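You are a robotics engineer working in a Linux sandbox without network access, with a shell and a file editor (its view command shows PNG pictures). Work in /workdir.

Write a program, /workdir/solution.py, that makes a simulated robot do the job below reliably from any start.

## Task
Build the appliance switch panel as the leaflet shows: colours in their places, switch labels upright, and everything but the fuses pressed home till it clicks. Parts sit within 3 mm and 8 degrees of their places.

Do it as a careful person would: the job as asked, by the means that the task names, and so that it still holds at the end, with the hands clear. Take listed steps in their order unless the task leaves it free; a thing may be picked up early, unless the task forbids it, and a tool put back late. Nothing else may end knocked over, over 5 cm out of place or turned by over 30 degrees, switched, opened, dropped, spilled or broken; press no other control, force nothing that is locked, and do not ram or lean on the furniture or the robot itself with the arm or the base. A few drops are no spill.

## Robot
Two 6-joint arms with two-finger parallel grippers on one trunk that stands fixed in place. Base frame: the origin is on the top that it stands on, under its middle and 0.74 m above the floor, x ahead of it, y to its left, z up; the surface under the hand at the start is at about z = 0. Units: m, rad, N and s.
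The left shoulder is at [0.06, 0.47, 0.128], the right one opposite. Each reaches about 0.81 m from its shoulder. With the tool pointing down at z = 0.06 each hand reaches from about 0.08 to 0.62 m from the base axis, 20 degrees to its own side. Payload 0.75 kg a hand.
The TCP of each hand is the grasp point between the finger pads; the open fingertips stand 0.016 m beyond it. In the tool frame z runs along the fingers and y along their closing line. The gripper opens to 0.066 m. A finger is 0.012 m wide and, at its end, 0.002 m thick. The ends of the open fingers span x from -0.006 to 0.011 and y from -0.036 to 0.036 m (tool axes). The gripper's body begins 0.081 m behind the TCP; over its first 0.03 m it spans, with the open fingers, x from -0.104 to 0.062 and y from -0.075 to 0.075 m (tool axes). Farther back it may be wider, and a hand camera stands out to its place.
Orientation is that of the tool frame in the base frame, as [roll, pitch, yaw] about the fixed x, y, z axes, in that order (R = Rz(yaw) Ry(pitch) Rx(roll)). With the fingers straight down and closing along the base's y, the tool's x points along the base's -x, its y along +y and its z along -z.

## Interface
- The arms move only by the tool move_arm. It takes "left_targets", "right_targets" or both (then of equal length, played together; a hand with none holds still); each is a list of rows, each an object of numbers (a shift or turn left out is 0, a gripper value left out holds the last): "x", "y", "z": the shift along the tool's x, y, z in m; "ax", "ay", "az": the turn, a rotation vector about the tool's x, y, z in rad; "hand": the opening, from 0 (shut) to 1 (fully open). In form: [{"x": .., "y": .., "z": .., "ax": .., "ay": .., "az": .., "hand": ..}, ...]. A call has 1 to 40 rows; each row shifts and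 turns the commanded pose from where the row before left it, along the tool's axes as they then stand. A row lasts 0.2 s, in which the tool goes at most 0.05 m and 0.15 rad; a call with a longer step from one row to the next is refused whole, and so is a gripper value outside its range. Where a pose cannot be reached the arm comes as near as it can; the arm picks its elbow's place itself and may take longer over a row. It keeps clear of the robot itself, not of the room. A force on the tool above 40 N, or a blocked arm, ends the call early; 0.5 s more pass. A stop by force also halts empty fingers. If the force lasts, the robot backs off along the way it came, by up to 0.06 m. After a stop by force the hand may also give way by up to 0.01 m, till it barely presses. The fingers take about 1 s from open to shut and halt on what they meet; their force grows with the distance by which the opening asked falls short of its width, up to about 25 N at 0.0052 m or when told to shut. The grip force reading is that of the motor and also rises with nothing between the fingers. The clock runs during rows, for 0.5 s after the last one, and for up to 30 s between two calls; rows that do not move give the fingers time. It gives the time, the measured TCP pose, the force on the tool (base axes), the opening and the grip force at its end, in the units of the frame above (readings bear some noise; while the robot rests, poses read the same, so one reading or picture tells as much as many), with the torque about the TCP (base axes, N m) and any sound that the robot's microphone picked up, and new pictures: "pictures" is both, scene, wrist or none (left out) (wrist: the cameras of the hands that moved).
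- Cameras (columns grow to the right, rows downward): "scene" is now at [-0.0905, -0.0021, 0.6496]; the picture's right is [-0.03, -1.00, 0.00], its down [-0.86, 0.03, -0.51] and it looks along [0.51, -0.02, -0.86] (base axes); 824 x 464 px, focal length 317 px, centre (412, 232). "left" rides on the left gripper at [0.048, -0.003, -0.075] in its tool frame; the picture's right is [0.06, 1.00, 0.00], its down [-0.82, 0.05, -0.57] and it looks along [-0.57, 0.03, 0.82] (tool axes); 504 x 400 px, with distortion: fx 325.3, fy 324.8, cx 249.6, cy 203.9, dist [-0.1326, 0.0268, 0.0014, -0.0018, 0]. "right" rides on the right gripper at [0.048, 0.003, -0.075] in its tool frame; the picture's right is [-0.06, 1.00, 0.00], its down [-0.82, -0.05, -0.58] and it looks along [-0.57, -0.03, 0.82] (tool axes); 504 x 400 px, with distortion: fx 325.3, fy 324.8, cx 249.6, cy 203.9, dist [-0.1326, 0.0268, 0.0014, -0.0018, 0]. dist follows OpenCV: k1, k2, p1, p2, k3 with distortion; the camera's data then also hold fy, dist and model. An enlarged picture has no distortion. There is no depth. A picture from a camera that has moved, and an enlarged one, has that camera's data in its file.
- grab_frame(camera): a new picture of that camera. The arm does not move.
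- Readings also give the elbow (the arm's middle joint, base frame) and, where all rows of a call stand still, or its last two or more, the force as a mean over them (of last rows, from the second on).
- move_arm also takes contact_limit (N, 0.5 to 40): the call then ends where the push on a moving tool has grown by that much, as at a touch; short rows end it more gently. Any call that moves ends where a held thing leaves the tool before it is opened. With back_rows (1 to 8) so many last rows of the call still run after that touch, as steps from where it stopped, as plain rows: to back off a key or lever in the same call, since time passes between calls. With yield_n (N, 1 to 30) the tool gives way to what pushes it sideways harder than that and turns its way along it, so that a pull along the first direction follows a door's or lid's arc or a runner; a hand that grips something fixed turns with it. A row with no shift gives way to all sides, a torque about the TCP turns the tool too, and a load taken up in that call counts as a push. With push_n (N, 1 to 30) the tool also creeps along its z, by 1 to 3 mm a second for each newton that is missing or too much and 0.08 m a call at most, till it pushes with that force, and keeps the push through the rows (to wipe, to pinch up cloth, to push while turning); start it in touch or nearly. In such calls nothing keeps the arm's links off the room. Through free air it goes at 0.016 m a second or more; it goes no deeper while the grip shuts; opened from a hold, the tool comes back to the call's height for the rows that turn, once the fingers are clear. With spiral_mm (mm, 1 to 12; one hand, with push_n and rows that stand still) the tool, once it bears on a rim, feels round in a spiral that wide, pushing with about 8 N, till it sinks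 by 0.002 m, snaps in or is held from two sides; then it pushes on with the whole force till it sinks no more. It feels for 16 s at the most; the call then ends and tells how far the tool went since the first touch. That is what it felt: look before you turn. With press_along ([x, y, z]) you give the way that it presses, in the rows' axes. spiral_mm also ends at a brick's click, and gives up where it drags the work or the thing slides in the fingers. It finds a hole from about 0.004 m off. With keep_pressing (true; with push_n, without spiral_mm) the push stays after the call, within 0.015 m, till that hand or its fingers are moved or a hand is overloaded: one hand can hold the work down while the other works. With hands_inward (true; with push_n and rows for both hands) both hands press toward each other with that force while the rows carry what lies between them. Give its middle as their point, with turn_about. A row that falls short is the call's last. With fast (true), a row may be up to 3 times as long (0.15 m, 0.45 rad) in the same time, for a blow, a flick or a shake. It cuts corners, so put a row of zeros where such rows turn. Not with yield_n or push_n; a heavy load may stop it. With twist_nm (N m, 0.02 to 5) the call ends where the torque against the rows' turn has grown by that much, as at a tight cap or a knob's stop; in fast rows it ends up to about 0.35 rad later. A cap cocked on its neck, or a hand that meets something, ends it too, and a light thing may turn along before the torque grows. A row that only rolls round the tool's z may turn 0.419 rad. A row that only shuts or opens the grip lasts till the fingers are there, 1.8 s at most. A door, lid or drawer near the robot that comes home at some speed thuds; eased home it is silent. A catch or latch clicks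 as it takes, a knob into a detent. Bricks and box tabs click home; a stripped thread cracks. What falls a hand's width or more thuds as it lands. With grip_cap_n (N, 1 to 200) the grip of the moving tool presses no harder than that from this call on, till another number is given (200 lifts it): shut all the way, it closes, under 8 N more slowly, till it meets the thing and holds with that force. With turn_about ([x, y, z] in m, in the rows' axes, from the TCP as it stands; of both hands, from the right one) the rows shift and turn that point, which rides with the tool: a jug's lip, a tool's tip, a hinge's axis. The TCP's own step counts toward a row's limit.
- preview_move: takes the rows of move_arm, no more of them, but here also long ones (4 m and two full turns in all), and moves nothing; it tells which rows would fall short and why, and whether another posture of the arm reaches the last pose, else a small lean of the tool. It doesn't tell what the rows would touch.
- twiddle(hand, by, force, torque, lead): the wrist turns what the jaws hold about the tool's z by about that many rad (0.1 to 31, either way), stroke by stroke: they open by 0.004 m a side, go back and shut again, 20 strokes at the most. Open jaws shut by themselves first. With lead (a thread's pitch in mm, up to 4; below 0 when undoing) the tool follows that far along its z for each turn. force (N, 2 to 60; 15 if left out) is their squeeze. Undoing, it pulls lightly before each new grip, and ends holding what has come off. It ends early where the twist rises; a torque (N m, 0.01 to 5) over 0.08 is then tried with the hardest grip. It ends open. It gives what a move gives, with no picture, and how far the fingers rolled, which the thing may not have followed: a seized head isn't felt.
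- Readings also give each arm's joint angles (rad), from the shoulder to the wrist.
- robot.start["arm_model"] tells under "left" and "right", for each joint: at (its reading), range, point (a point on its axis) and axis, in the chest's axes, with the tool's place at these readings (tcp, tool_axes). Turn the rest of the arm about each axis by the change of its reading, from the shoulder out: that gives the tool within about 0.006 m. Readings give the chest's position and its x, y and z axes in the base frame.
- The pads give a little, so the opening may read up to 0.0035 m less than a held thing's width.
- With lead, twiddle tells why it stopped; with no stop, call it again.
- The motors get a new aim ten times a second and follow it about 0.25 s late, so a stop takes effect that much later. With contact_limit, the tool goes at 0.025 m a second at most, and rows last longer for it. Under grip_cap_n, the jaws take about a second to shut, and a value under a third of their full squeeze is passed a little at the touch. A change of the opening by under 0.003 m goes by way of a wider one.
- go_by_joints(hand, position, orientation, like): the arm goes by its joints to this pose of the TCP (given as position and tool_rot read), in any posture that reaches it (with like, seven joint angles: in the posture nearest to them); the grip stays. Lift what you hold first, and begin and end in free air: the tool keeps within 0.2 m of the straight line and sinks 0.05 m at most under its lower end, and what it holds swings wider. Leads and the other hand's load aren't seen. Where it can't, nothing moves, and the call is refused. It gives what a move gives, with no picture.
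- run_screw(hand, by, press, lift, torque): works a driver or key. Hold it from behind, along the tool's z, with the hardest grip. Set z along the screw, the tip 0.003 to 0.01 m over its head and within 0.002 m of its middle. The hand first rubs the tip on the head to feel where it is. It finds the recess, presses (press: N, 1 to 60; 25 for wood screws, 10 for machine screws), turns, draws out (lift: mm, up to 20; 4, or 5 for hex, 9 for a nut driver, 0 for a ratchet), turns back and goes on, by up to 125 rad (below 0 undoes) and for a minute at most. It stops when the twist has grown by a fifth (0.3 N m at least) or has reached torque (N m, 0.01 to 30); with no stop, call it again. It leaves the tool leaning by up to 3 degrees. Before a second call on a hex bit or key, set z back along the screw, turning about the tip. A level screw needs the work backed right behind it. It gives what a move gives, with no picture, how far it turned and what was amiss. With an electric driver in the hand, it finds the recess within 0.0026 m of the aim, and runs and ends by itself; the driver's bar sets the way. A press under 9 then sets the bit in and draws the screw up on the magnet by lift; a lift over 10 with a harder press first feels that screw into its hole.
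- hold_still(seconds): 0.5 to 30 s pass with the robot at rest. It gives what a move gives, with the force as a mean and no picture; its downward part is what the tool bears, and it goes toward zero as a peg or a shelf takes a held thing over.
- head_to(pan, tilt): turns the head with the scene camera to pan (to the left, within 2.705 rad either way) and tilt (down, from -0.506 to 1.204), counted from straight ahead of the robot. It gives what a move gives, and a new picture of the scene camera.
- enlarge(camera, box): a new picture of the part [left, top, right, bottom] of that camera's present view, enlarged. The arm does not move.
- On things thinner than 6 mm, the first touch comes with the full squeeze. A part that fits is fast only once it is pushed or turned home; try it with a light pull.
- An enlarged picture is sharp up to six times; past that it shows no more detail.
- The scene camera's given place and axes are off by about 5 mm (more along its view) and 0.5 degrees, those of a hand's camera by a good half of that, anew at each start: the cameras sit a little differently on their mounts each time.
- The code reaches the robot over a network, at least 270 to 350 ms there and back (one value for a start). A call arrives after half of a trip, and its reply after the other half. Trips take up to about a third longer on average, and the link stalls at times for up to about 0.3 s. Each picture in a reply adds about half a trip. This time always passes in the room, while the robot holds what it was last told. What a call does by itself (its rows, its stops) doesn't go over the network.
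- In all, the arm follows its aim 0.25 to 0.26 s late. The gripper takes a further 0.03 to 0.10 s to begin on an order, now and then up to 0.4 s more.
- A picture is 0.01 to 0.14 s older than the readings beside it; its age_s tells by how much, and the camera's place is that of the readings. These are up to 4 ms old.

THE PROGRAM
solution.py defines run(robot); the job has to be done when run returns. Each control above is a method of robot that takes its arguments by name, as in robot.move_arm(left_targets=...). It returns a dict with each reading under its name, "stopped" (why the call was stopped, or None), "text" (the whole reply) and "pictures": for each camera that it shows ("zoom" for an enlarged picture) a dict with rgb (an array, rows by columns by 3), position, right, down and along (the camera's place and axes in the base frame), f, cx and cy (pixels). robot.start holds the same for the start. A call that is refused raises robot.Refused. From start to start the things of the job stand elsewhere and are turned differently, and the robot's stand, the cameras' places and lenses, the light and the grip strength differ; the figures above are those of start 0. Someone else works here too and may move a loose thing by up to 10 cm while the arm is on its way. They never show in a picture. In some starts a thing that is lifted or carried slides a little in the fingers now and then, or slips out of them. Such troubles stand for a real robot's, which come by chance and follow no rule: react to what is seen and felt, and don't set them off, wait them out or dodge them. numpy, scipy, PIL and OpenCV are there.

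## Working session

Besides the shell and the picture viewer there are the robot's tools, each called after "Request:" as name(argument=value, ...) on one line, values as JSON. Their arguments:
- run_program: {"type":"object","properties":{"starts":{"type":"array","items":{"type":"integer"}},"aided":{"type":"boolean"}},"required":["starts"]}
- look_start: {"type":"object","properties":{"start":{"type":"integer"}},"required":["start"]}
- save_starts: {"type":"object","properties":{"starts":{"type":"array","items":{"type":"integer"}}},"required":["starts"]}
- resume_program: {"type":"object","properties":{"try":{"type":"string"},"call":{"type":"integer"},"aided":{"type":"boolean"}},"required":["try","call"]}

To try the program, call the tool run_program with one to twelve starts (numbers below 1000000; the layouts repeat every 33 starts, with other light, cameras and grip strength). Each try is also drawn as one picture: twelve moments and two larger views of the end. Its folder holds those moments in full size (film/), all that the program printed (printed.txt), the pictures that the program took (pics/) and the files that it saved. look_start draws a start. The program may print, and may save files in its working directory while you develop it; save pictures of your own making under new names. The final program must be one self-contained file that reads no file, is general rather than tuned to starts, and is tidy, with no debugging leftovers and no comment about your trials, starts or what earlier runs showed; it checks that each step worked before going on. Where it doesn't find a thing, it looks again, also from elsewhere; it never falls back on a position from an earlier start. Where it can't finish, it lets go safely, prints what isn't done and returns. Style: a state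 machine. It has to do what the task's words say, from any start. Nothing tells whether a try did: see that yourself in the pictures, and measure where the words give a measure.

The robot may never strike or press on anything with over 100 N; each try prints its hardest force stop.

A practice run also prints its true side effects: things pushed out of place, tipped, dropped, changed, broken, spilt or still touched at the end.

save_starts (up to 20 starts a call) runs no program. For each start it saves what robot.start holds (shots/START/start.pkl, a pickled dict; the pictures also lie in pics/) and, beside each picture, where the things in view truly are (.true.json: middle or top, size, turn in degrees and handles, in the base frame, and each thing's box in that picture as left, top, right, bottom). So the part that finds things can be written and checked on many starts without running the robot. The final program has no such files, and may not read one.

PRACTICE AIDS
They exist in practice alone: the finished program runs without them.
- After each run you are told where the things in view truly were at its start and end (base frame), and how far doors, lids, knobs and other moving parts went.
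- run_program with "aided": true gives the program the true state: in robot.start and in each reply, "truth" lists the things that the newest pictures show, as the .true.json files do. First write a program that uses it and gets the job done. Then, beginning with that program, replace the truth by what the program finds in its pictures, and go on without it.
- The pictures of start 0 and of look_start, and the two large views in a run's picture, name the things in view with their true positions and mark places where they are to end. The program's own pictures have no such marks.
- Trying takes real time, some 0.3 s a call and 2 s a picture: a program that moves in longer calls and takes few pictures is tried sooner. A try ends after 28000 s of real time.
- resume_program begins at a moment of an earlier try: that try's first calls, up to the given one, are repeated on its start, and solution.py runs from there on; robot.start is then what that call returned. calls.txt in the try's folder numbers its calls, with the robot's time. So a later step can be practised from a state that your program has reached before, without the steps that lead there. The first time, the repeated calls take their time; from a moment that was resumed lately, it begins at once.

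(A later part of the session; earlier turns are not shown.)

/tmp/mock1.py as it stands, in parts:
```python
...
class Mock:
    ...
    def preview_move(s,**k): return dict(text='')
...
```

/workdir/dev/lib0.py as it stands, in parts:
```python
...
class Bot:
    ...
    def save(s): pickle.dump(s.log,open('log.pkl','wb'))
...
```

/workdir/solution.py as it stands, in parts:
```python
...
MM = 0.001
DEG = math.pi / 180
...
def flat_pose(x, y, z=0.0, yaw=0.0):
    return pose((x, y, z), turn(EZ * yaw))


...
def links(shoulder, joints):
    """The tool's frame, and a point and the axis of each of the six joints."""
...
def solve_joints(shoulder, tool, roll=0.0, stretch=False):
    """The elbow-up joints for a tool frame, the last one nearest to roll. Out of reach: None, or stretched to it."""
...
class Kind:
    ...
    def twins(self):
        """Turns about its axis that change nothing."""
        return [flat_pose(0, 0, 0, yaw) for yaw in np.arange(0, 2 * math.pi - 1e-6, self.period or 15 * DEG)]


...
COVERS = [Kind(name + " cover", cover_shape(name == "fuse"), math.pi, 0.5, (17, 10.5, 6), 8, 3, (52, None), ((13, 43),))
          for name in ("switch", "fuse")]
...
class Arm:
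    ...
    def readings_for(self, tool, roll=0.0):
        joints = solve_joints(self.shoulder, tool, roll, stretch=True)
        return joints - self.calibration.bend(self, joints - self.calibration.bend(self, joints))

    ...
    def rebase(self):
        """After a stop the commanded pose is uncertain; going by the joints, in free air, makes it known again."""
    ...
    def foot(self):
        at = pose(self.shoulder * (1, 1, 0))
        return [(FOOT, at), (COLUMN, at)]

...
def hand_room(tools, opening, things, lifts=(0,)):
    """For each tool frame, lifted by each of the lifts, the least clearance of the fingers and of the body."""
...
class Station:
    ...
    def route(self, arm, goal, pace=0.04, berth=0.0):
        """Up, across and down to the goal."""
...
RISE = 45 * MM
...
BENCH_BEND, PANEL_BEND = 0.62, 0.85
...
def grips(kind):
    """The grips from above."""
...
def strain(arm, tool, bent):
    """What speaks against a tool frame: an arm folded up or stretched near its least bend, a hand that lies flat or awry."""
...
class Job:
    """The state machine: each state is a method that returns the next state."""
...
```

```bash
cd /workdir; sed -n 1,30p src/g_robot.py; sed -n 295,342p src/g_robot.py; sed -n 1,135p src/h_station.py; sed -n 450,475p runs/039_start29/calls.txt; grep -n preview runs/039_start26/calls.txt | tail -5; ls runs/039_start29/pics | tail -40 | tr '\n' ' '
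```

```text
# ---------------------------------------------------------------- the robot

SIDES = ("left", "right")
OPEN = 0.066
TIP = np.array([3.7, 0.0, 16.0]) * MM
STIFFNESS = np.array([170.0, 230.0, 430.0, 90.0, 135.0, 30.0])


def rod(start, end, width):
    """A drum of this width in mm round a line, as a shape and its frame."""
    way = unit(end - start)
    rot = turn(unit(np.cross(EZ, way)) * math.acos(np.clip(way[2], -1, 1)))
    return block_shape(width, -width / 2, norm(end - start) / MM + width / 2), pose(start, rot)


FOOT, COLUMN = block_shape(226, 0, 8), block_shape(152, 0, 200)
MAST = [(block_shape(104, 0, 45), np.eye(4)), (block_shape(76, 0, 95), np.eye(4)),
        rod(np.array([-0.002, 0, 0.1]), np.array([-0.09, 0, 0.5]), 40)]


def camera_frame(picture):
    u, _, vt = np.linalg.svd(np.column_stack([picture["right"], picture["down"], picture["along"]]))
    return pose(picture["position"], u @ vt)


def weight_torques(shoulder, joints):
    """Roughly what the arm's own weight asks of each joint."""
    tool, points, axes = links(shoulder, joints)
    torques = np.zeros(6)
    for mass, at, count in ((0.8, points[1:3].mean(0), 2), (0.6, points[2:4].mean(0), 3), (0.2, points[4], 3),
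            for _ in range(count):
                local = np.kron(np.eye(2), now[:3, :3].T) @ step / count
                rows.append(dict(zip(("x", "y", "z", "ax", "ay", "az"), map(float, local))))
                now = nudged(now, step / count)
        return rows, now

    def can_follow(self, frames):
        """Asks the robot whether it would keep clear of itself on the way through these frames."""
        stride = math.ceil(len(frames) / 30)
        aims = [links(self.shoulder, self.readings_for(frame))[0] for frame in frames[::-stride][::-1]]
        reply = self.link.call("preview_move", **{self.side + "_targets": self.rows(aims, 1.0, 3.0)[0]})
        return "robot's body" not in reply["text"]

    def send(self, aims, hand=None, still=0, picture=False, **options):
        """Plays these aims as rows, one after the other."""
        rows, self.aim = self.rows(aims, 0.049, 0.148)
        if hand is not None:
            rows = rows or [{}]
            rows[0]["hand"] = float(np.clip(hand / OPEN, 0, 1))
        rows += [{}] * still
        while rows:
            batch, rows = rows[:40], rows[40:]
            pictures = "wrist" if picture and not rows else "none"
            reply = self.link.call("move_arm", **{self.side + "_targets": batch}, pictures=pictures, **options)
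            self.short = bool(reply["stopped"]) or any("out of reach" in key for key in reply)
            if self.short:
                self.aim, self.exact = self.read_frame(), False
                break
        if picture and self.side not in reply["pictures"]:
            reply = self.link.call("grab_frame", camera=self.side)
        return self.view(reply["pictures"][self.side]) if picture else None

    def view(self, picture):
        return View(picture, self.tool() @ self.calibration.mount(self))

    def jaws(self):
        """The fingers as something that hides edges."""
        return jaw_shape(self.opening()), self.tool()

    def foot(self):
        at = pose(self.shoulder * (1, 1, 0))
        return [(FOOT, at), (COLUMN, at)]

    def limbs(self):
        tool, points, _ = links(self.shoulder, self.joints())
        return [rod(points[1], points[2], 90), rod(points[2], points[4], 70), rod(points[4], tool[:3, 3], 150)]


# ---------------------------------------------------------------- looking and moving about

CLEAR = 0.155
ARM_NOISE = np.linalg.inv(belief(0.6 * MM, 0.15 * DEG))
LENS_NOISE = np.linalg.inv(belief(0.2 * MM, 0.15 * DEG))
JOINT_LOW = np.array([-2.9, -1.6, 0.56, -1.3, 0.25, -2.85])
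JOINT_HIGH = np.array([2.9, 1.15, 2.9, 1.3, 2.05, 2.85])


def joints_for(arm, tool):
    """The joints for a tool frame, if they keep well within their ranges."""
    joints = solve_joints(arm.shoulder, tool)
    return joints if joints is not None and ((joints > JOINT_LOW) & (joints < JOINT_HIGH)).all() else None


def viewpoint(arm, target, yaw, tilt, distance, angle=25 * DEG):
    """The tool frame that shows the target from that far, at this angle off the fingers' direction."""
    rot = tool_rot(yaw, tilt)
    return pose(target - rot @ (arm.mount[:3, 3] + distance * np.array([-math.sin(angle), 0, math.cos(angle)])), rot)


def raised(arm, tool, height):
    """The tool frame lifted to this height, and drawn toward the shoulder where the arm is too short for that."""
    out = shifted(tool, EZ * max(height - tool[2, 3], 0))
    inward = unit((arm.shoulder - tool[:3, 3]) * (1, 1, 0))
    while norm(out[:3, 3] - HAND * out[:3, 2] - arm.shoulder) > 0.597:
        out = shifted(out, 3 * MM * inward)
    return out


def ascent(arm, tool, berth):
    """The stops on the way up from a tool frame; higher up, the tool keeps this berth from the arm's own turret."""
    out = (tool[:3, 3] - arm.shoulder) * (1, 1, 0)
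    if norm(out) < berth:
        low = raised(arm, tool, 0.062)
        wide = raised(arm, shifted(low, unit(out) * berth - out), 0.09)
        return [tool, low, wide, raised(arm, wide, CLEAR)]
    rise, top = raised(arm, tool, min(tool[2, 3] + 0.05, CLEAR)), raised(arm, tool, CLEAR)
    return [tool, rise, top] if norm((top - rise)[:2, 3]) > 5 * MM else [tool, top]


def pixel_reach(view, frame, trust):
    """How far in the picture a frame this well known may lie from where it is expected."""
    spread = np.linalg.inv(trust)[:3, :3]
    side = view.frame[:3, :2]
    return 3 * math.sqrt(np.trace(side.T @ spread @ side) / 2) * view.focal[0] / norm(frame[:3, 3] - view.eye)


def clearance(points, things, limit=30 * MM):
    """How far each point, in an array of any shape, lies from the table and the things."""
    flat = points.reshape(-1, 3)
    out = np.minimum(flat[:, 2] + 5 * MM, limit)
    for shape, frame in things:
        radius = np.linalg.norm(np.vstack(shape.corners), axis=1).max() + limit
        near = np.flatnonzero((np.abs(flat[:, 0] - frame[0, 3]) < radius) & (np.abs(flat[:, 1] - frame[1, 3]) < radius))
        out[near] = np.minimum(out[near], shape.distance(carry(inverse(frame), flat[near]), limit))
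    return out.reshape(points.shape[:-1])


def hand_room(tools, opening, things, lifts=(0,)):
    """For each tool frame, lifted by each of the lifts, the least clearance of the fingers and of the body."""
    tools = np.array(tools).reshape(-1, 4, 4)
    rooms = []
    for points in hand_points(opening):
        placed = points @ tools[:, :3, :3].transpose(0, 2, 1) + tools[:, None, :3, 3]
        rooms.append(np.min([clearance(placed + EZ * lift, things).min(1) for lift in lifts], axis=0))
    return rooms


def spot_shape(view, shape, starts, height):
    """Looks for a fixed thing that stands level at this height, near any of the starts."""
    tried = sorted((slide(view, shape, start, (), 24) for start in starts), key=lambda t: -t[0])
    fits = []
    for _, frame in tried[:6]:
        x, y, z = view.on_level(view.project(frame[:3, 3]), height)[0]
        fits.append(search([view], shape, flat_pose(x, y, z, heading(frame)), belief((0.02, 0.02, 0.003), (0.004, 0.01, 0.1)),
                           8, rolls=np.arange(-3, 4, 3) * DEG, keep=1))
    return max(fits, key=lambda fit: fit.share)


class Station:
    """Both arms, the cameras, the panel as far as it is built and what lies round it."""

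    def __init__(self, robot):
        self.link = Link(robot)
        self.calibration = Calibration()
        self.arms = [Arm(self.link, self.calibration, side) for side in SIDES]
        self.panel = housing_shape()
        self.fixtures, self.parts, self.clutter, self.ghosts, self.upset = {}, [], [], [], set()
        self.overview = self.earlier = self.earlier_panel = None

    def housing(self):
        return self.calibration.housing()

    def fixed_things(self):
        return [(self.panel, self.housing()), *MAST, *self.arms[0].foot(), *self.arms[1].foot()]

    def obstacles(self, without=None):
        return (self.fixed_things() + list(self.fixtures.values()) + self.clutter
                + [(part.kind.shape, part.frame) for part in self.parts if part is not without])

    # moving

    def route(self, arm, goal, pace=0.04, berth=0.0):
        """Up, across and down to the goal."""
        stops = ascent(arm, arm.tool(), berth) + ascent(arm, goal, berth)[::-1]
        frames = []
        for start, end in zip(stops, stops[1:]):
            if norm(gap(start, end)) > 1 * MM:
                frames += arm.glide(start, end, pace, around=min(start[2, 3], end[2, 3]) > CLEAR - 1 * MM)
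        return frames or [goal]

    def travel(self, arm, goal, pace=0.04, berth=0.0, **options):
        for other in self.arms:
            if other is not arm:
                self.park(other)
        arm.rebase()
        return arm.follow(self.route(arm, goal, pace, berth), **options)

    def park(self, arm):
        yaw = math.copysign(35 * DEG, arm.shoulder[1])
        spot = pose(arm.shoulder + np.array([0.27 * math.cos(yaw), 0.27 * math.sin(yaw), 0.09]), tool_rot(yaw))
        for _ in range(3):
            arm.rebase()
            if norm(gap(arm.tool(), spot)[:3]) > 0.04:
                arm.follow(self.route(arm, spot, 0.05))

    # calibrating

    def scene_view(self, picture):
        return View(picture, self.calibration.scene(camera_frame(picture)))

    def zoom(self, box):
        return self.link.call("enlarge", camera="scene", box=[float(edge) for edge in box])["pictures"]["zoom"]

450 1037.8 s move_arm
451 1039.3 s move_arm
452 1040.7 s move_arm
453 1043.8 s move_arm
454 1045.7 s move_arm
455 1047.4 s move_arm
456 1049.0 s move_arm
457 1056.6 s move_arm
458 1057.0 s enlarge
459 1057.5 s enlarge
460 1058.1 s enlarge
461 1058.7 s enlarge
462 1059.3 s enlarge
463 1059.8 s enlarge
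464 1061.8 s preview_move
465 1062.3 s preview_move
466 1070.0 s move_arm
467 1073.0 s move_arm
468 1080.6 s move_arm
469 1090.0 s move_arm
470 1091.0 s move_arm
471 1094.4 s move_arm
472 1097.1 s move_arm
473 1104.3 s move_arm
474 1111.4 s move_arm
475 1114.4 s move_arm
425:425 991.8 s preview_move
462:462 1076.7 s preview_move
505:505 1163.6 s preview_move
506:506 1164.1 s preview_move
549:549 1251.3 s preview_move
548_right.json 548_right.png 549_right.json 549_right.png 550_right.json 550_right.png 551_right.json 551_right.png 553_left.json 553_left.png 554_left.json 554_left.png 555_left.json 555_left.png 556_left.json 556_left.png 558_right.json 558_right.png 559_right.json 559_right.png 561_right.json 561_right.png 562_right.json 562_right.png 564_left.json 564_left.png 565_left.json 565_left.png 566_left.json 566_left.png 567_left.json 567_left.png 569_right.json 569_right.png 570_right.json 570_right.png 571_right.json 571_right.png 574_right.json 574_right.png 
```

```bash
cd /workdir; ls runs/039_start29/pics | grep -E "^(49|50)[0-9]_.*png" | tr '\n' ' '; cat dev/vt.py | head -60; cat dev/build.py; cat dev/drop2.py; sed -n 1,45p src/b_kin.py; grep -n "def block_shape" -A14 src/*.py; grep -n "def hand_points" -A22 src/d_parts.py; grep -n "COVERS" -B1 -A3 src/e_kinds.py | head -50
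```

```text
504_right.png 506_zoom.png 507_zoom.png 508_zoom.png 509_zoom.png import json,glob,pickle,sys
from PIL import Image
for f in sorted(glob.glob('/workdir/src/*.py')): exec(open(f).read())
def loadpic(run,n):
    d=glob.glob(f'/workdir/runs/{run}*')[0]
    f=glob.glob(f'{d}/pics/{n:03d}_*.png')[0]
    p=json.load(open(f[:-4]+'.json')); p['rgb']=np.array(Image.open(f).convert('RGB')); return p
def camframe(p):
    R=np.column_stack([p['right'],p['down'],p['along']]); u,_,vt=np.linalg.svd(R); return pose(p['position'],u@vt)
def loadview(run,n):
    p=loadpic(run,n); return View(p,camframe(p))
def overlay(view,items,k=2,crop=False,text=''):
    im=cv2.resize(view.rgb,None,fx=k,fy=k,interpolation=cv2.INTER_CUBIC)
    im=(255*(im/255.)**0.75).astype(np.uint8); allp=[]
    for it in items:
        shape,frame=it[:2]; bl=it[2] if len(it)>2 else ()
        t=Trace(view,shape,frame,bl)
        if not len(t.rows): continue
        off,cl=t.measure(1.5); allp.append(t.pixels)
        for p,o,c in zip(t.pixels,off,cl):
            q=(p+.5)*k-.5
            cv2.circle(im,tuple(np.round(q*16).astype(int)),12,(0,255,255) if c>.4 and abs(o)<1 else (255,0,255),-1,cv2.LINE_AA,4)
    if crop and allp:
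        P=np.vstack(allp)*k; a=np.maximum(P.min(0)-25,0).astype(int); b=(P.max(0)+25).astype(int); im=im[a[1]:b[1],a[0]:b[0]].copy()
    cv2.putText(im,text,(3,14),0,.45,(255,255,0),1,cv2.LINE_AA)
    return im
def sheet(ims,out='/workdir/dev/m.png',W=1800):
    x=y=h=0; pos=[]
    for im in ims:
        if x+im.shape[1]>W: x=0;y+=h;h=0
        pos.append((x,y)); x+=im.shape[1]; h=max(h,im.shape[0])
    S=np.zeros((y+h,max(p[0]+i.shape[1] for p,i in zip(pos,ims)),3),np.uint8)
    for (x,y),im in zip(pos,ims): S[y:y+im.shape[0],x:x+im.shape[1]]=im
    Image.fromarray(S).save(out)
def fitdims(mk,D,keys,views,frames,trust=None,reaches=(4,3,2,2,1.5,1.5,1.5),sig=2.0,blockers=None):
    D=dict(D); D0=dict(D); frames=list(frames); nk=len(keys)
    trust=belief(.02,10*DEG) if trust is None else trust
    for reach in reaches:
        s=mk(D); ss=[mk({**D,k:D[k]+1e-4}) for k in keys]
        n=nk+6*len(views); H=np.zeros((n,n)); g=np.zeros(n); rs=[]
        for i,(V,F) in enumerate(zip(views,frames)):
            bl=blockers[i] if blockers else ()
            t=Trace(V,s,F,bl); off,cl=t.measure(reach); J=np.zeros((len(off),n))
            J[:,nk+6*i:nk+6*i+6]=t.slopes(F[:3,3])
            for j,s2 in enumerate(ss):
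                t2=Trace(V,s2,F,bl)
                if len(t2.rows)==len(t.rows): J[:,j]=((t2.pixels-t.pixels)*t.across).sum(1)/1e-4
            w=t.weight*cl/(1+(off/(.5*reach))**2)**1.5
            H+=(J.T*w)@J; g+=(J.T*w)@off; H[nk+6*i:nk+6*i+6,nk+6*i:nk+6*i+6]+=trust
            rs.append(np.sqrt((w*off**2).sum()/w.sum()))
        H[:nk,:nk]+=np.eye(nk)/sig**2; g[:nk]+=np.array([D0[k]-D[k] for k in keys])/sig**2
        x=np.linalg.solve(H,g)
        for j,k in enumerate(keys): D[k]+=x[j]
        frames=[nudged(F,x[nk+6*i:nk+6*i+6]) for i,F in enumerate(frames)]
    sd=np.sqrt(np.diag(np.linalg.inv(H)))
    print('  '.join(f'{k}={D[k]:.2f}({sd[j]:.2f})' for j,k in enumerate(keys)),' rms',np.round(rs,2))
    return D,frames
SH={'left':np.array([.06,.47,.128]),'right':np.array([.06,-.47,.128])}
def loadlog(run): return pickle.load(open(glob.glob(f'/workdir/runs/{run}*/log.pkl')[0],'rb'))
def rpose(d,a): return pose(d[a+'_position'],Rotation.from_euler('xyz',d[a+'_tool_rot']).as_matrix())
import sys,glob
parts=[open(f).read().rstrip('\n')+'\n\n\n' for f in sorted(glob.glob('/workdir/src/*.py'))]
if len(sys.argv)>1: parts+=[open('/workdir/dev/hooks.py').read()]+[open(f).read() for f in sys.argv[1:]]+['\nrun=guarded(run)\n']
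src=''.join(parts).rstrip('\n')+'\n'; compile(src,'solution.py','exec'); open('/workdir/solution.py','w').write(src); print(len(src.split('\n')),'lines')
class _Late(BaseException): pass
_c2=Link.call
def _tcall(self,control,**kw):
    if self.reading['time']>1300: raise _Late()
    return _c2(self,control,**kw)
Link.call=_tcall
_init=Job.__init__
_D=dict(dropped=set(),drop=set())
def _hinit(self,robot):
    _init(self,robot); seed=int(np.asarray(robot.start['pictures']['scene']['rgb']).sum())%9973; rng=_D['rng']=np.random.default_rng(seed)
    Y,Sw,B,Cv,Fu,Cp=self.stages; Cp=sorted(Cp,key=lambda s:-s.y); a,b,c,d=rng.permutation(4); v=seed%5
    keep,drop=[(Y+[Sw[a]],[Sw[b],Sw[c],Sw[d]]),(Y+[Sw[a],Sw[b]],[B[a],B[b],B[c]]),(Y+[B[a],B[b],Cv[1]],[Fu[a],Cp[a],Fu[b]]),(Y+[B[a],B[b],Cv[1]],[Cp[a],Fu[b],Cp[b]]),([Y[0]],[Y[1],B[a],Cv[1],Sw[a]])][v]
    _D['drop']=set(drop); order=keep+drop; say('## variant',v,[str(s) for s in drop])
    self.stages=[[s] for s in order]+[[s for s in sum(self.stages,[]) if s not in order]]; _D['order']=order
Job.__init__=_hinit
_grasp=Job.grasp
def grasp(self):
    step=self.move.step; nxt=_grasp(self)
    if step in _D['dropped'] and nxt!=self.withdraw: say('## REGRIPPED',step,'t %.0f'%self.link.reading['time'])
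    if step not in _D['drop'] or step in _D['dropped'] or nxt==self.withdraw: return nxt
    _D['dropped'].add(step); m=self.move; arm=m.arm; S=self.station
    R=S.route(arm,shifted(m.goal,EZ*(step.kind.entry+0.018))@inverse(self.held),0.015,step.kind.berth); H=S.housing()[:2,3]
    ok=[i for i,f in enumerate(R) if (np.abs((f@self.held)[:2,3]-H)<(.06,.075)).all() and f[2,3]>0.14] or [len(R)-1]
    i=_D['rng'].choice(ok); arm.follow(R[:i+1][::-1][::2][::-1],still=1); at=(arm.tool()@self.held)[:3,3]-np.r_[H,0]; arm.send([],hand=OPEN,still=5)
    say('## DROPPED',step,(at*1e3).round(),'t %.0f'%self.link.reading['time']); return self.withdraw
Job.grasp=grasp
_search=Job.search
def search_(self):
    if self.searched>=1:
        k=next(i for i,s in enumerate(self.stages) if s[0] not in self.built)
        say('## FAILED',self.stages[k][0],'t %.0f'%self.link.reading['time']); self.stages.pop(k); self.searched=1; return self.survey
    return _search(self)
Job.search=search_
_sv=Job.survey
def survey(self):
    if all(s in self.built for s in sum(self.stages[:-1],[])): raise _Late()
    n=_sv(self); A=[(p.kind.name,p.colour,round(lean(p.frame)/DEG),'%.2f'%p.score,(p.middle()*1e3).round().tolist()) for p in self.station.parts if astray(p.kind,p.frame)]
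    if A: say('   ## astray',A)
    return n
Job.survey=survey
_run0=run
def run(robot):
    try: _run0(robot)
    except _Late: print('DEV end'); say('## time limit')
# ---------------------------------------------------------------- arm geometry

UPPER, CRANK, FORE, HAND = 0.300, 0.060, 0.300, 0.200
DOWN = np.diag([-1.0, 1.0, -1.0])


def tool_rot(yaw, tilt=0.0):
    """Fingers down with the camera looking toward yaw; tilt swings the fingertips that way."""
    return turn(EZ * yaw) @ turn(-EY * tilt) @ DOWN


def links(shoulder, joints):
    """The tool's frame, and a point and the axis of each of the six joints."""
    frame, points, axes = pose(shoulder), [], []
    steps = ((0, 0, 0), (0, 0, 0), (CRANK, 0, UPPER), (0, 0, FORE), (0, 0, 0), (0, 0, 0))
    for step, axis, angle in zip(steps, (EZ, EY, EY, EZ, EY, EZ), joints):
        frame = frame @ pose(step, turn(axis * angle))
        points.append(frame[:3, 3])
        axes.append(frame[:3, :3] @ axis)
    return frame @ pose(EZ * HAND), np.array(points), np.array(axes)


def jacobian(shoulder, joints, point=None):
    tool, points, axes = links(shoulder, joints)
    point = tool[:3, 3] if point is None else point
    return np.vstack([np.cross(axes, point - points).T, axes.T])


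def solve_joints(shoulder, tool, roll=0.0, stretch=False):
    """The elbow-up joints for a tool frame, the last one nearest to roll. Out of reach: None, or stretched to it."""
    wrist = tool[:3, 3] - HAND * tool[:3, 2] - shoulder
    upper, span = math.hypot(UPPER, CRANK), norm(wrist)
    if not stretch and not 0.02 < span < upper + FORE:
        return None
    span = min(max(span, 0.02), upper + FORE - 1e-6)
    waist = math.atan2(wrist[1], wrist[0])
    slope = math.atan2(math.hypot(*wrist[:2]), wrist[2])
    lift = slope - math.acos((upper ** 2 + span ** 2 - FORE ** 2) / (2 * upper * span)) - math.atan2(CRANK, UPPER)
    fore = slope + math.acos((FORE ** 2 + span ** 2 - upper ** 2) / (2 * FORE * span))
    rest = (turn(EZ * waist) @ turn(EY * fore)).T @ tool[:3, :3]
    last = math.atan2(rest[2, 1], -rest[2, 0])
    return np.array([waist, lift, fore - lift, math.atan2(rest[1, 2], rest[0, 2]),
                     math.acos(np.clip(rest[2, 2], -1, 1)), roll + wrap(last - roll)])


src/d_parts.py:118:def block_shape(size, low, high):
src/d_parts.py-119-    shape = Shape(1e3)
src/d_parts.py-120-    shape.tier(size, low, high, None, None)
src/d_parts.py-121-    return shape
src/d_parts.py-122-
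src/d_parts.py-123-
src/d_parts.py-124-def finger_shape(opening):
src/d_parts.py-125-    """The outline of the fingertips in the tool's frame; opening in m."""
src/d_parts.py-126-    shape = Shape(0.8)
src/d_parts.py-127-    for sign in (1, -1):
src/d_parts.py-128-        front, back, outer, flank, heel = (np.array([x, sign * (opening / MM / 2 + y), z]) for x, y, z in (
src/d_parts.py-129-            (8.67, -0.13, 16), (-1.22, -0.2, 16), (8.67, 1.5, 16), (13.09, 12.05, -7), (-12.83, 3.03, -16.2)))
src/d_parts.py-130-        shape.line(front, back, EX, EX, bright=EZ, count=12)
src/d_parts.py-131-        shape.line(front, outer, EX, EX, bright=EZ, count=3)
src/d_parts.py-132-        shape.line(outer, flank, EX, EX, bright=EZ, count=24)
147:def hand_points(opening):
148-    """Points on the outside of the hand in the tool's frame: those of the fingers, then those of the body."""
149-    fingers = []
150-    for z in (16, 10, 3, -5, -14, -24, -36, -50, -64):
151-        back, front = np.interp(-z, (-16, 16, 50), (-4, -14, -26)), np.interp(-z, (-16, 16, 50), (10, 16, 24))
152-        outer = np.interp(-z, (-16, 7, 30), (2, 12.5, 20))
153-        fingers += [(x, sign * (opening / MM / 2 + y), z) for sign in (1, -1) for y in (0, outer)
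154-                    for x in np.linspace(back, front, 4)]
155-    body = list(product((-25, 25), np.linspace(-75, 75, 7), (-81, -111)))
156-    body += product((38, 62), (-12, 12), (-66, -88))
157-    body += product((-104, -80, -55), (-24, 24), (-100, -150))
158-    body += product((-32, 32), (-36, 36), (-135, -170, -200, -235))
159-    return np.array(fingers) * MM, np.array(body) * MM
27-        """The kinds that it may be mistaken for, itself included."""
28:        return next((kinds for kinds in (YOKES, COVERS) if self in kinds), [self])
29-
30-    def turns(self, step):
31-        """The yaws at which it looks different."""
--
40-         for name in ("switch", "fuse")]
41:COVERS = [Kind(name + " cover", cover_shape(name == "fuse"), math.pi, 0.5, (17, 10.5, 6), 8, 3, (52, None), ((13, 43),))
42-          for name in ("switch", "fuse")]
43-SWITCH = Kind("switch", switch_shape(), 2 * math.pi, -14, (22, 22, 14), 32, 27.3, (32.2, 22.1), ((24, 33.8), (35, 28.4)))
44-BARREL = Kind("barrel", barrel_shape(), 0, -14, (22, 22, 15), 32, 27.3, (21, None), ((24, 22.6), (36, 17.2)))
--
77-
78:    return [pair(YOKES, "grey"), row(SWITCH, CIRCUITS, -ROW), row(BARREL, CIRCUITS, ROW), pair(COVERS, "white"),
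79-            row(FUSE, RATINGS, ROW), sorted(row(CAP, ["black"] * 4, ROW), key=lambda step: -abs(step.y))]
80-
81-
```

```bash
cd /workdir; grep -rl "robot's body" --include=*.txt runs | head; grep -rh "robot's body" --include=*.txt runs | cut -c1-500 | sort | uniq -c | sort -rn | head -8; sed -n 200,295p src/g_robot.py
```

```text
runs/034_start79/log.txt
runs/019_start42/log.txt
runs/035_start108/log.txt
runs/031_start42/log.txt
runs/031_start48/log.txt
runs/019_start44/log.txt
runs/014_start1/log.txt
runs/037_start170/log.txt
runs/036_start137/log.txt
runs/017_start7/log.txt
      1 [885]    !! right hand would fall short: row 17, 18, 19, 20 (row 17: the arm would meet the robot's body; short by 0.015 m and 0.0 rad; no clear posture reaches the last pose from here; it does with the tool turned by [-0.07, 0.244, 0.052] rad about the base axes)
      1 [858]    !! right hand would fall short: row 24, 25 (row 24: the arm would meet the robot's body; short by 0.017 m and 0.0 rad; no clear posture reaches the last pose from here; it does with the tool turned by [-0.227, 0.14, 0.017] rad about the base axes)
      1 [83]    !! right hand would fall short: row 18 (row 18: the arm would meet the robot's body; short by 0.011 m and 0.0 rad; no clear posture reaches the last pose from here; it does with the tool turned by [-0.262, 0.0, -0.017] rad about the base axes)
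      1 [782]    !! right hand would fall short: row 25, 26, 27, 28 (row 25: the arm would meet the robot's body; short by 0.013 m and 0.0 rad; no clear posture reaches the last pose from here; it does with the tool turned by [-0.454, -0.244, 0.105] rad about the base axes)
      1 [733]    !! right hand out of reach, approached as far as the arm can: row 17 (row 17: the arm would meet the robot's body; short by 0.043 m and 0.0 rad) | stopped in row 18 (right hand): the arm was blocked; the commanded pose is now the measured one
      1 [720]    !! right hand out of reach, approached as far as the arm can: row 25 (row 25: the arm would meet the robot's body; short by 0.015 m and 0.0 rad) | stopped in row 26 (right hand): the arm was blocked; the commanded pose is now the measured one
      1 [700]    !! right hand would fall short: row 25 (row 25: the arm would meet the robot's body; short by 0.007 m and 0.0 rad; no clear posture reaches the last pose from here; it does with the tool turned by [-0.244, -0.07, 0.035] rad about the base axes)
      1 [699]    !! right hand would fall short: row 24, 25 (row 24: the arm would meet the robot's body; short by 0.007 m and 0.0 rad; no clear posture reaches the last pose from here; it does with the tool turned by [-0.07, 0.244, -0.087] rad about the base axes)

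    def follow(self, frames, **options):
        path = [self.joints()]
        for frame in frames:
            path.append(self.readings_for(frame, path[-1][5]))
        return self.steer(path[1:], **options)

    def steer(self, path, free=True, **options):
        """Moves through joint readings; only in free air does the miss at the end tell about friction."""
        before = anchor = self.joints()
        lag = before - self.aim_joints()
        way, aims = np.zeros(6), []
        for k, joints in enumerate(path):
            ahead = path[min(k + 1, len(path) - 1)] - anchor
            moving = np.abs(ahead) > 1 * MM
            way, anchor = np.where(moving, np.sign(ahead), way), np.where(moving, joints, anchor)
            aim = joints - np.where(way, self.friction.lag(weight_torques(self.shoulder, joints), way), lag)
            aims.append(links(self.shoulder, aim)[0])
        view = self.send(aims, **options)
        if free and self.exact:
            self.friction.learn(self.joints() - path[-1], way, norm(path[-1] - before))
        return view

    def creep(self, point, shift, twist=0.0, rub=0.0, **options):
        """Shifts a point a little: up or down by the whole arm, sideways by the wrist, which has the least friction.

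        With rub, the point goes round a spiral of that radius on its way."""
        joints = self.joints()
        slopes = jacobian(self.shoulder, joints + self.calibration.bend(self, joints), point)
        ways = np.column_stack([np.linalg.solve(slopes, np.eye(6)[2]), np.eye(6)[:, 3:]])
        step = ways @ np.linalg.solve(slopes[[0, 1, 2, 5]] @ ways, np.r_[shift, twist])
        count = math.ceil(norm(shift) / (3 * MM)) + 1
        path = [joints + step * share for share in np.arange(1, count + 1) / count]
        for angle in np.arange(1, 25) * math.pi / 4 if rub else ():
            radius = rub * abs(math.sin(angle / 6)) ** 0.5
            circle = radius * np.array([math.cos(angle), math.sin(angle), 9 * math.sin(0.7 * angle)])
            path.append(joints + step + np.r_[0, 0, 0, np.linalg.solve(slopes[[0, 1, 5], 3:], circle)])
        return self.steer(path, **options)

    def give(self, point):
        """How far the point yields to a push from below, in m/N."""
        return float(jacobian(self.shoulder, self.joints(), point)[2] ** 2 @ (1 / STIFFNESS))

    def settle(self, **options):
        """Takes the strain off the joints, so that they stay where they are."""
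        joints = self.joints()
        aim = joints - self.friction.lag(weight_torques(self.shoulder, joints), 0)
        return self.send([links(self.shoulder, aim)[0]], **options)

    def relax(self, seconds):
        """Lets the joints creep in free air till no friction strains them, and notes how far they then sag."""
        self.settle(still=2)
        if seconds:
            self.link.call("hold_still", seconds=seconds)
        self.sag = self.aim_joints() - self.joints()

    def rebase(self):
        """After a stop the commanded pose is uncertain; going by the joints, in free air, makes it known again."""
        if not self.exact:
            aim = shifted(self.read_frame(), EZ * 5 * MM)
            reply = self.link.attempt("go_by_joints", hand=self.side, position=aim[:3, 3].tolist(),
                                      orientation=Rotation.from_matrix(aim[:3, :3]).as_euler("xyz").tolist(),
                                      like=list(self.read("joint angles")))
            if reply:
                self.exact = not reply["stopped"]
                self.aim = aim if self.exact else self.read_frame()

    def aim_joints(self):
        return solve_joints(self.shoulder, self.aim, self.joints()[5], stretch=True)

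    def sprung(self, joints, force):
        """The aim that lies as far beyond these joints as it takes for this force at the fingertips."""
        slopes = jacobian(self.shoulder, joints, carry(self.aim, TIP))[:3]
        return links(self.shoulder, joints + slopes.T @ force / STIFFNESS)[0]

    def wound(self, force):
        """The aim at which the fingertips push with this much more force."""
        return self.sprung(self.aim_joints(), force)

    def bearing(self, joints, force):
        """The aim at which the fingertips of the relaxed arm, held at these joints, push with just this force."""
        return self.sprung(joints + self.sag, force)

    def spring_off(self):
        """Takes the fingertips off what they press in one quick stroke of the shoulder, so that no other joint drags it."""
        aim = self.aim_joints()
        aim[1] = self.joints()[1] + self.sag[1] - 0.055
        self.send([links(self.shoulder, aim)[0]], still=1)

    def rows(self, aims, shift, angle):
        """Rows that lead through these aims in steps no longer than shift and angle, and the last aim."""
        rows, now = [], self.aim
        for aim in aims:
            step = gap(now, aim)
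            count = math.ceil(max(norm(step[:3]) / shift, norm(step[3:]) / angle, 1e-9))
            for _ in range(count):
```

```bash
cd /workdir; cat dev/none.py; tail -25 dev/hooks.py; cat > dev/probe.py <<'E'
def run(robot):
    job=Job(robot); S=job.station; arm=S.arms[1]; arm.rebase()
    def prev(T):
        frames=S.route(arm,T); stride = math.ceil(len(frames) / 30)
        aims = [links(arm.shoulder, arm.readings_for(frame))[0] for frame in frames[::-stride][::-1]]
        rows=arm.rows(aims,1.0,3.0)[0]
        t=robot.preview_move(right_targets=rows)['text']; return len(rows),t[:330].replace('\n',' | ')
    for x,y,t in ((.061,-.326,-160),(.109,-.341,-178)):
        F=flat_pose(x,y,0,(t+90)*DEG); print('cover',x,y,t)
        for g in grips(COVERS[0]):
            for tw in COVERS[0].twins():
                T=F@tw@g.tool; st=strain(arm,T,BENCH_BEND)
                if np.isfinite(st):
                    f,b=hand_room(T,g.width+8*MM,arm.foot(),(0,RISE/2))
                    print(' z',T[:3,2].round(2),'x',T[:3,0].round(2),'q',solve_joints(arm.shoulder,T).round(2),'st %.1f f %.1f b %.0f'%(st,f[0]*1e3,b[0]*1e3),*prev(T))
E
cp solution.py dev/sol_before_probe.py; python3 dev/build.py dev/probe.py
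python3 - <<'E'
from PIL import Image
ims=[Image.open(f'/workdir/runs/039_start29/pics/{n}_zoom.png') for n in (506,507,508,509)]
print([i.size for i in ims])
w,h=ims[0].size; S=Image.new('RGB',(2*w,2*h))
for k,i in enumerate(ims): S.paste(i,((k%2)*w,(k//2)*h))
S.save('/workdir/dev/m.png')
E
```

```text
class _Late(BaseException): pass
_c2=Link.call
def _tcall(self,control,**kw):
    if self.reading['time']>3300: raise _Late()
    return _c2(self,control,**kw)
Link.call=_tcall
_run0=run
def run(robot):
    try: _run0(robot)
    except _Late: print('DEV time limit'); say('## time limit')
Arm.creep=_hcreep
_ph=Job.push_home
def _hph(self,spot,catches,most,rate):
    a=_Dev.n; owed=catches-self.link.catches(); h0=Counter(self.link.heard); res=_ph(self,spot,catches,most,rate); arm=self.move.arm; s=arm.side; L=[d for d in _Dev.log[a-1:] if s+'_position' in d]; out=[]
    r=unit((spot-arm.shoulder)*(1,1,0)); A=np.array([r,np.cross(EZ,r),EZ])
    for d in L:
        T=pose(d[s+'_position'],Rotation.from_euler('xyz',d[s+'_tool_rot']).as_matrix()); q=solve_joints(arm.shoulder,T,arm.joints()[5],stretch=True); T=arm.calibration.tool(arm,q)
        h=A@(carry(T,TIP)-carry(press_frame(spot,T[:3,:3]),TIP))*1e3; F=A@d.get(s+'_mean force',d[s+'_contact_force']); out.append('%.1f,%.1f,%.1f/%.0f,%.0f%s'%(*h,F[0],F[2],'*'+d['heard'].replace(', ','+') if d.get('heard') else ''))
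    d=self.link.heard-h0; say('  ramp',' '.join(out))
    say('  ## push',self.move.step.kind.name,self.move.step.y,s[0],'tilt %.0f'%(math.acos(-T[2,2])/DEG),'elb %.2f'%q[2],'owed',owed,'steps',len(L)-2,'S%dP%d'%(d['snap'],d['pop']),'push %.1f'%res); return res
_so=Arm.spring_off
def _hso(self):
    a=self.tip(); q=self.joints(); r=unit((a-self.shoulder)*(1,1,0)); A=np.array([r,np.cross(EZ,r),EZ]); F=np.array(self.link.reading.get(self.side+'_mean force',[0,0,0])); h=self.link.reading.get('heard') or ''
    d=(self.aim_joints()-q-self.sag)*1e3; tau=jacobian(self.shoulder,q).T@np.r_[F,self.read('moment')]; _so(self)
    say('  ## off wind',d[:5],'tau',(tau[3:5]*10),'F',A@F,'went',A@(self.tip()-a)*1e3,'hold:'+h if h else '',self.link.reading.get('heard') or '')
Arm.spring_off=_hso
Job.push_home=_hph
def dump():
    pickle.dump(_Dev.log,open('log.pkl','wb')); pickle.dump(_Dev.fits,open('fits.pkl','wb')); pickle.dump(_Dev.events,open('events.pkl','wb'))
def guarded(fn):
    def run(robot):
        try: fn(robot)
        except Exception: say(traceback.format_exc()); print(traceback.format_exc()[-600:])
        finally: dump()
    return run
2653 lines
[(824, 464), (824, 464), (824, 464), (824, 464)]
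```

Request:
run_program(starts=[29])

```text
start 29: the program ran to its end; ended at 32 s after 86 calls; force stops 0; side effects: none; picture: runs/040_start29/film.png
truly, at the start (base frame, m): brown fuse middle [0.489, -0.148, 0.019], turned 20.0 degrees; black fuse middle [0.509, -0.317, 0.019], turned 34.0 degrees; brown fuse middle [0.387, -0.127, 0.019], turned -26.0 degrees; red fuse middle [0.221, -0.433, 0.019], turned 171.0 degrees; fuse yoke middle [0.315, 0.135, 0.018], turned -90.0 degrees; fuse cover middle [0.239, -0.579, 0.007], turned 11.0 degrees; switch yoke middle [0.235, 0.135, 0.018], turned -90.0 degrees; switch cover middle [0.109, -0.341, 0.007], turned -178.0 degrees; orange oven switch middle [0.413, -0.033, 0.02], turned 13.0 degrees; orange fuse barrel middle [0.176, 0.022, 0.021], turned -22.0 degrees; fuse cap middle [0.545, -0.358, 0.01], turned 144.0 degrees; blue fridge switch middle [0.256, 0.401, 0.02], turned 17.0 degrees; blue fuse barrel middle [0.056, 0.318, 0.021], turned -173.0 degrees; fuse cap middle [0.467, -0.431, 0.01], turned 29.0 degrees; green washer switch middle [0.367, 0.297, 0.02], turned -96.0 degrees; green fuse barrel middle [0.278, 0.33, 0.021], turned 171.0 degrees
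truly, at the end (base frame, m): brown fuse middle [0.489, -0.148, 0.019], turned 20.0 degrees; black fuse middle [0.509, -0.317, 0.019], turned 34.0 degrees; brown fuse middle [0.387, -0.127, 0.019], turned -26.0 degrees; red fuse middle [0.221, -0.433, 0.019], turned 171.0 degrees; fuse yoke middle [0.315, 0.135, 0.018], turned -90.0 degrees; fuse cover middle [0.239, -0.579, 0.007], turned 11.0 degrees; switch yoke middle [0.235, 0.135, 0.018], turned -90.0 degrees; switch cover middle [0.109, -0.341, 0.007], turned -178.0 degrees; orange oven switch middle [0.413, -0.033, 0.02], turned 13.0 degrees; orange fuse barrel middle [0.176, 0.022, 0.021], turned -22.0 degrees; fuse cap middle [0.545, -0.358, 0.01], turned 144.0 degrees; blue fridge switch middle [0.256, 0.401, 0.02], turned 17.0 degrees; blue fuse barrel middle [0.056, 0.318, 0.021], turned -173.0 degrees; fuse cap middle [0.467, -0.431, 0.01], turned 29.0 degrees; green washer switch middle [0.367, 0.297, 0.02], turned -96.0 degrees; green fuse barrel middle [0.278, 0.33, 0.021], turned 171.0 degrees
uld meet the robot's body; short by 0.032 m and 0.0 rad; no clear posture reaches the last pose from here)
 z [-0.4 -0.  -0.9] x [ 0.9  0.  -0.4] q [ 0.8 -0.2  2.6  0.3  1.1 -2.6] st 0.5 f -2.2 b 10 27 right hand would fall short: row 26, 27 (row 26: the arm would meet the robot's body; short by 0.059 m and 0.0 rad; no clear posture reaches the last pose from here)
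 z [ 0.5  0.  -0.9] x [-0.9 -0.  -0.5] q [ 2.  -0.4  2.8 -0.6  1.   2.4] st 1.0 f -2.3 b -21 25 right hand would fall short: row 22, 23, 24, 25 (row 22: the arm would meet the robot's body; short by 0.032 m and 0.0 rad; no clear posture reaches the last pose from here)
 z [-0.5 -0.  -0.9] x [ 0.9  0.  -0.5] q [ 0.7 -0.1  2.6  0.4  1.1 -2.7] st 0.5 f -2.3 b 17 27 right hand would fall short: row 26, 27 (row 26: the arm would meet the robot's body; short by 0.06 m and 0.0 rad; no clear posture reaches the last pose from here)
 z [ 0.6  0.  -0.8] x [-0.8 -0.  -0.6] q [ 2.1 -0.3  2.8 -0.6  1.   2.5] st 1.0 f -2.3 b -22 25 right hand would fall short: row 22, 23, 24, 25 (row 22: the arm would meet the robot's body; short by 0.032 m and 0.0 rad; no clear posture reaches the last pose from here)
 z [-0.6 -0.  -0.8] x [ 0.8  0.  -0.6] q [ 0.7 -0.1  2.6  0.4  1.1 -2.8] st 0.4 f -2.4 b 25 28 right hand would fall short: row 27, 28 (row 27: the arm would meet the robot's body; short by 0.059 m and 0.0 rad; no clear posture reaches the last pose from here)
 z [ 0.6  0.  -0.8] x [-0.8 -0.  -0.6] q [ 2.2 -0.2  2.8 -0.7  1.1  2.6] st 1.0 f -2.2 b -22 25 right hand would fall short: row 22, 23, 24, 25 (row 22: the arm would meet the robot's body; short by 0.032 m and 0.0 rad; no clear posture reaches the last pose from here)
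 z [-0.6 -0.  -0.8] x [ 0.8  0.  -0.6] q [ 0.6  0.   2.5  0.4  1.2 -2.8] st 0.4 f -2.4 b 30 28 right hand would fall short: row 27, 28 (row 27: the arm would meet the robot's body; short by 0.059 m and 0.0 rad; no clear posture reaches the last pose from here)
 z [ 0.7  0.  -0.7] x [-0.7 -0.  -0.7] q [ 2.2 -0.1  2.8 -0.7  1.1  2.7] st 1.2 f -2.5 b -22 25 right hand would fall short: row 22, 23, 24, 25 (row 22: the arm would meet the robot's body; short by 0.033 m and 0.0 rad; no clear posture reaches the last pose from here)
 z [ 0.8  0.  -0.6] x [-0.6 -0.  -0.8] q [ 2.3 -0.   2.8 -0.7  1.1  2.8] st 2.0 f -3.0 b -23 25 right hand would fall short: row 22, 23, 24, 25 (row 22: the arm would meet the robot's body; short by 0.031 m and 0.0 rad; no clear posture reaches the last pose from here)
```

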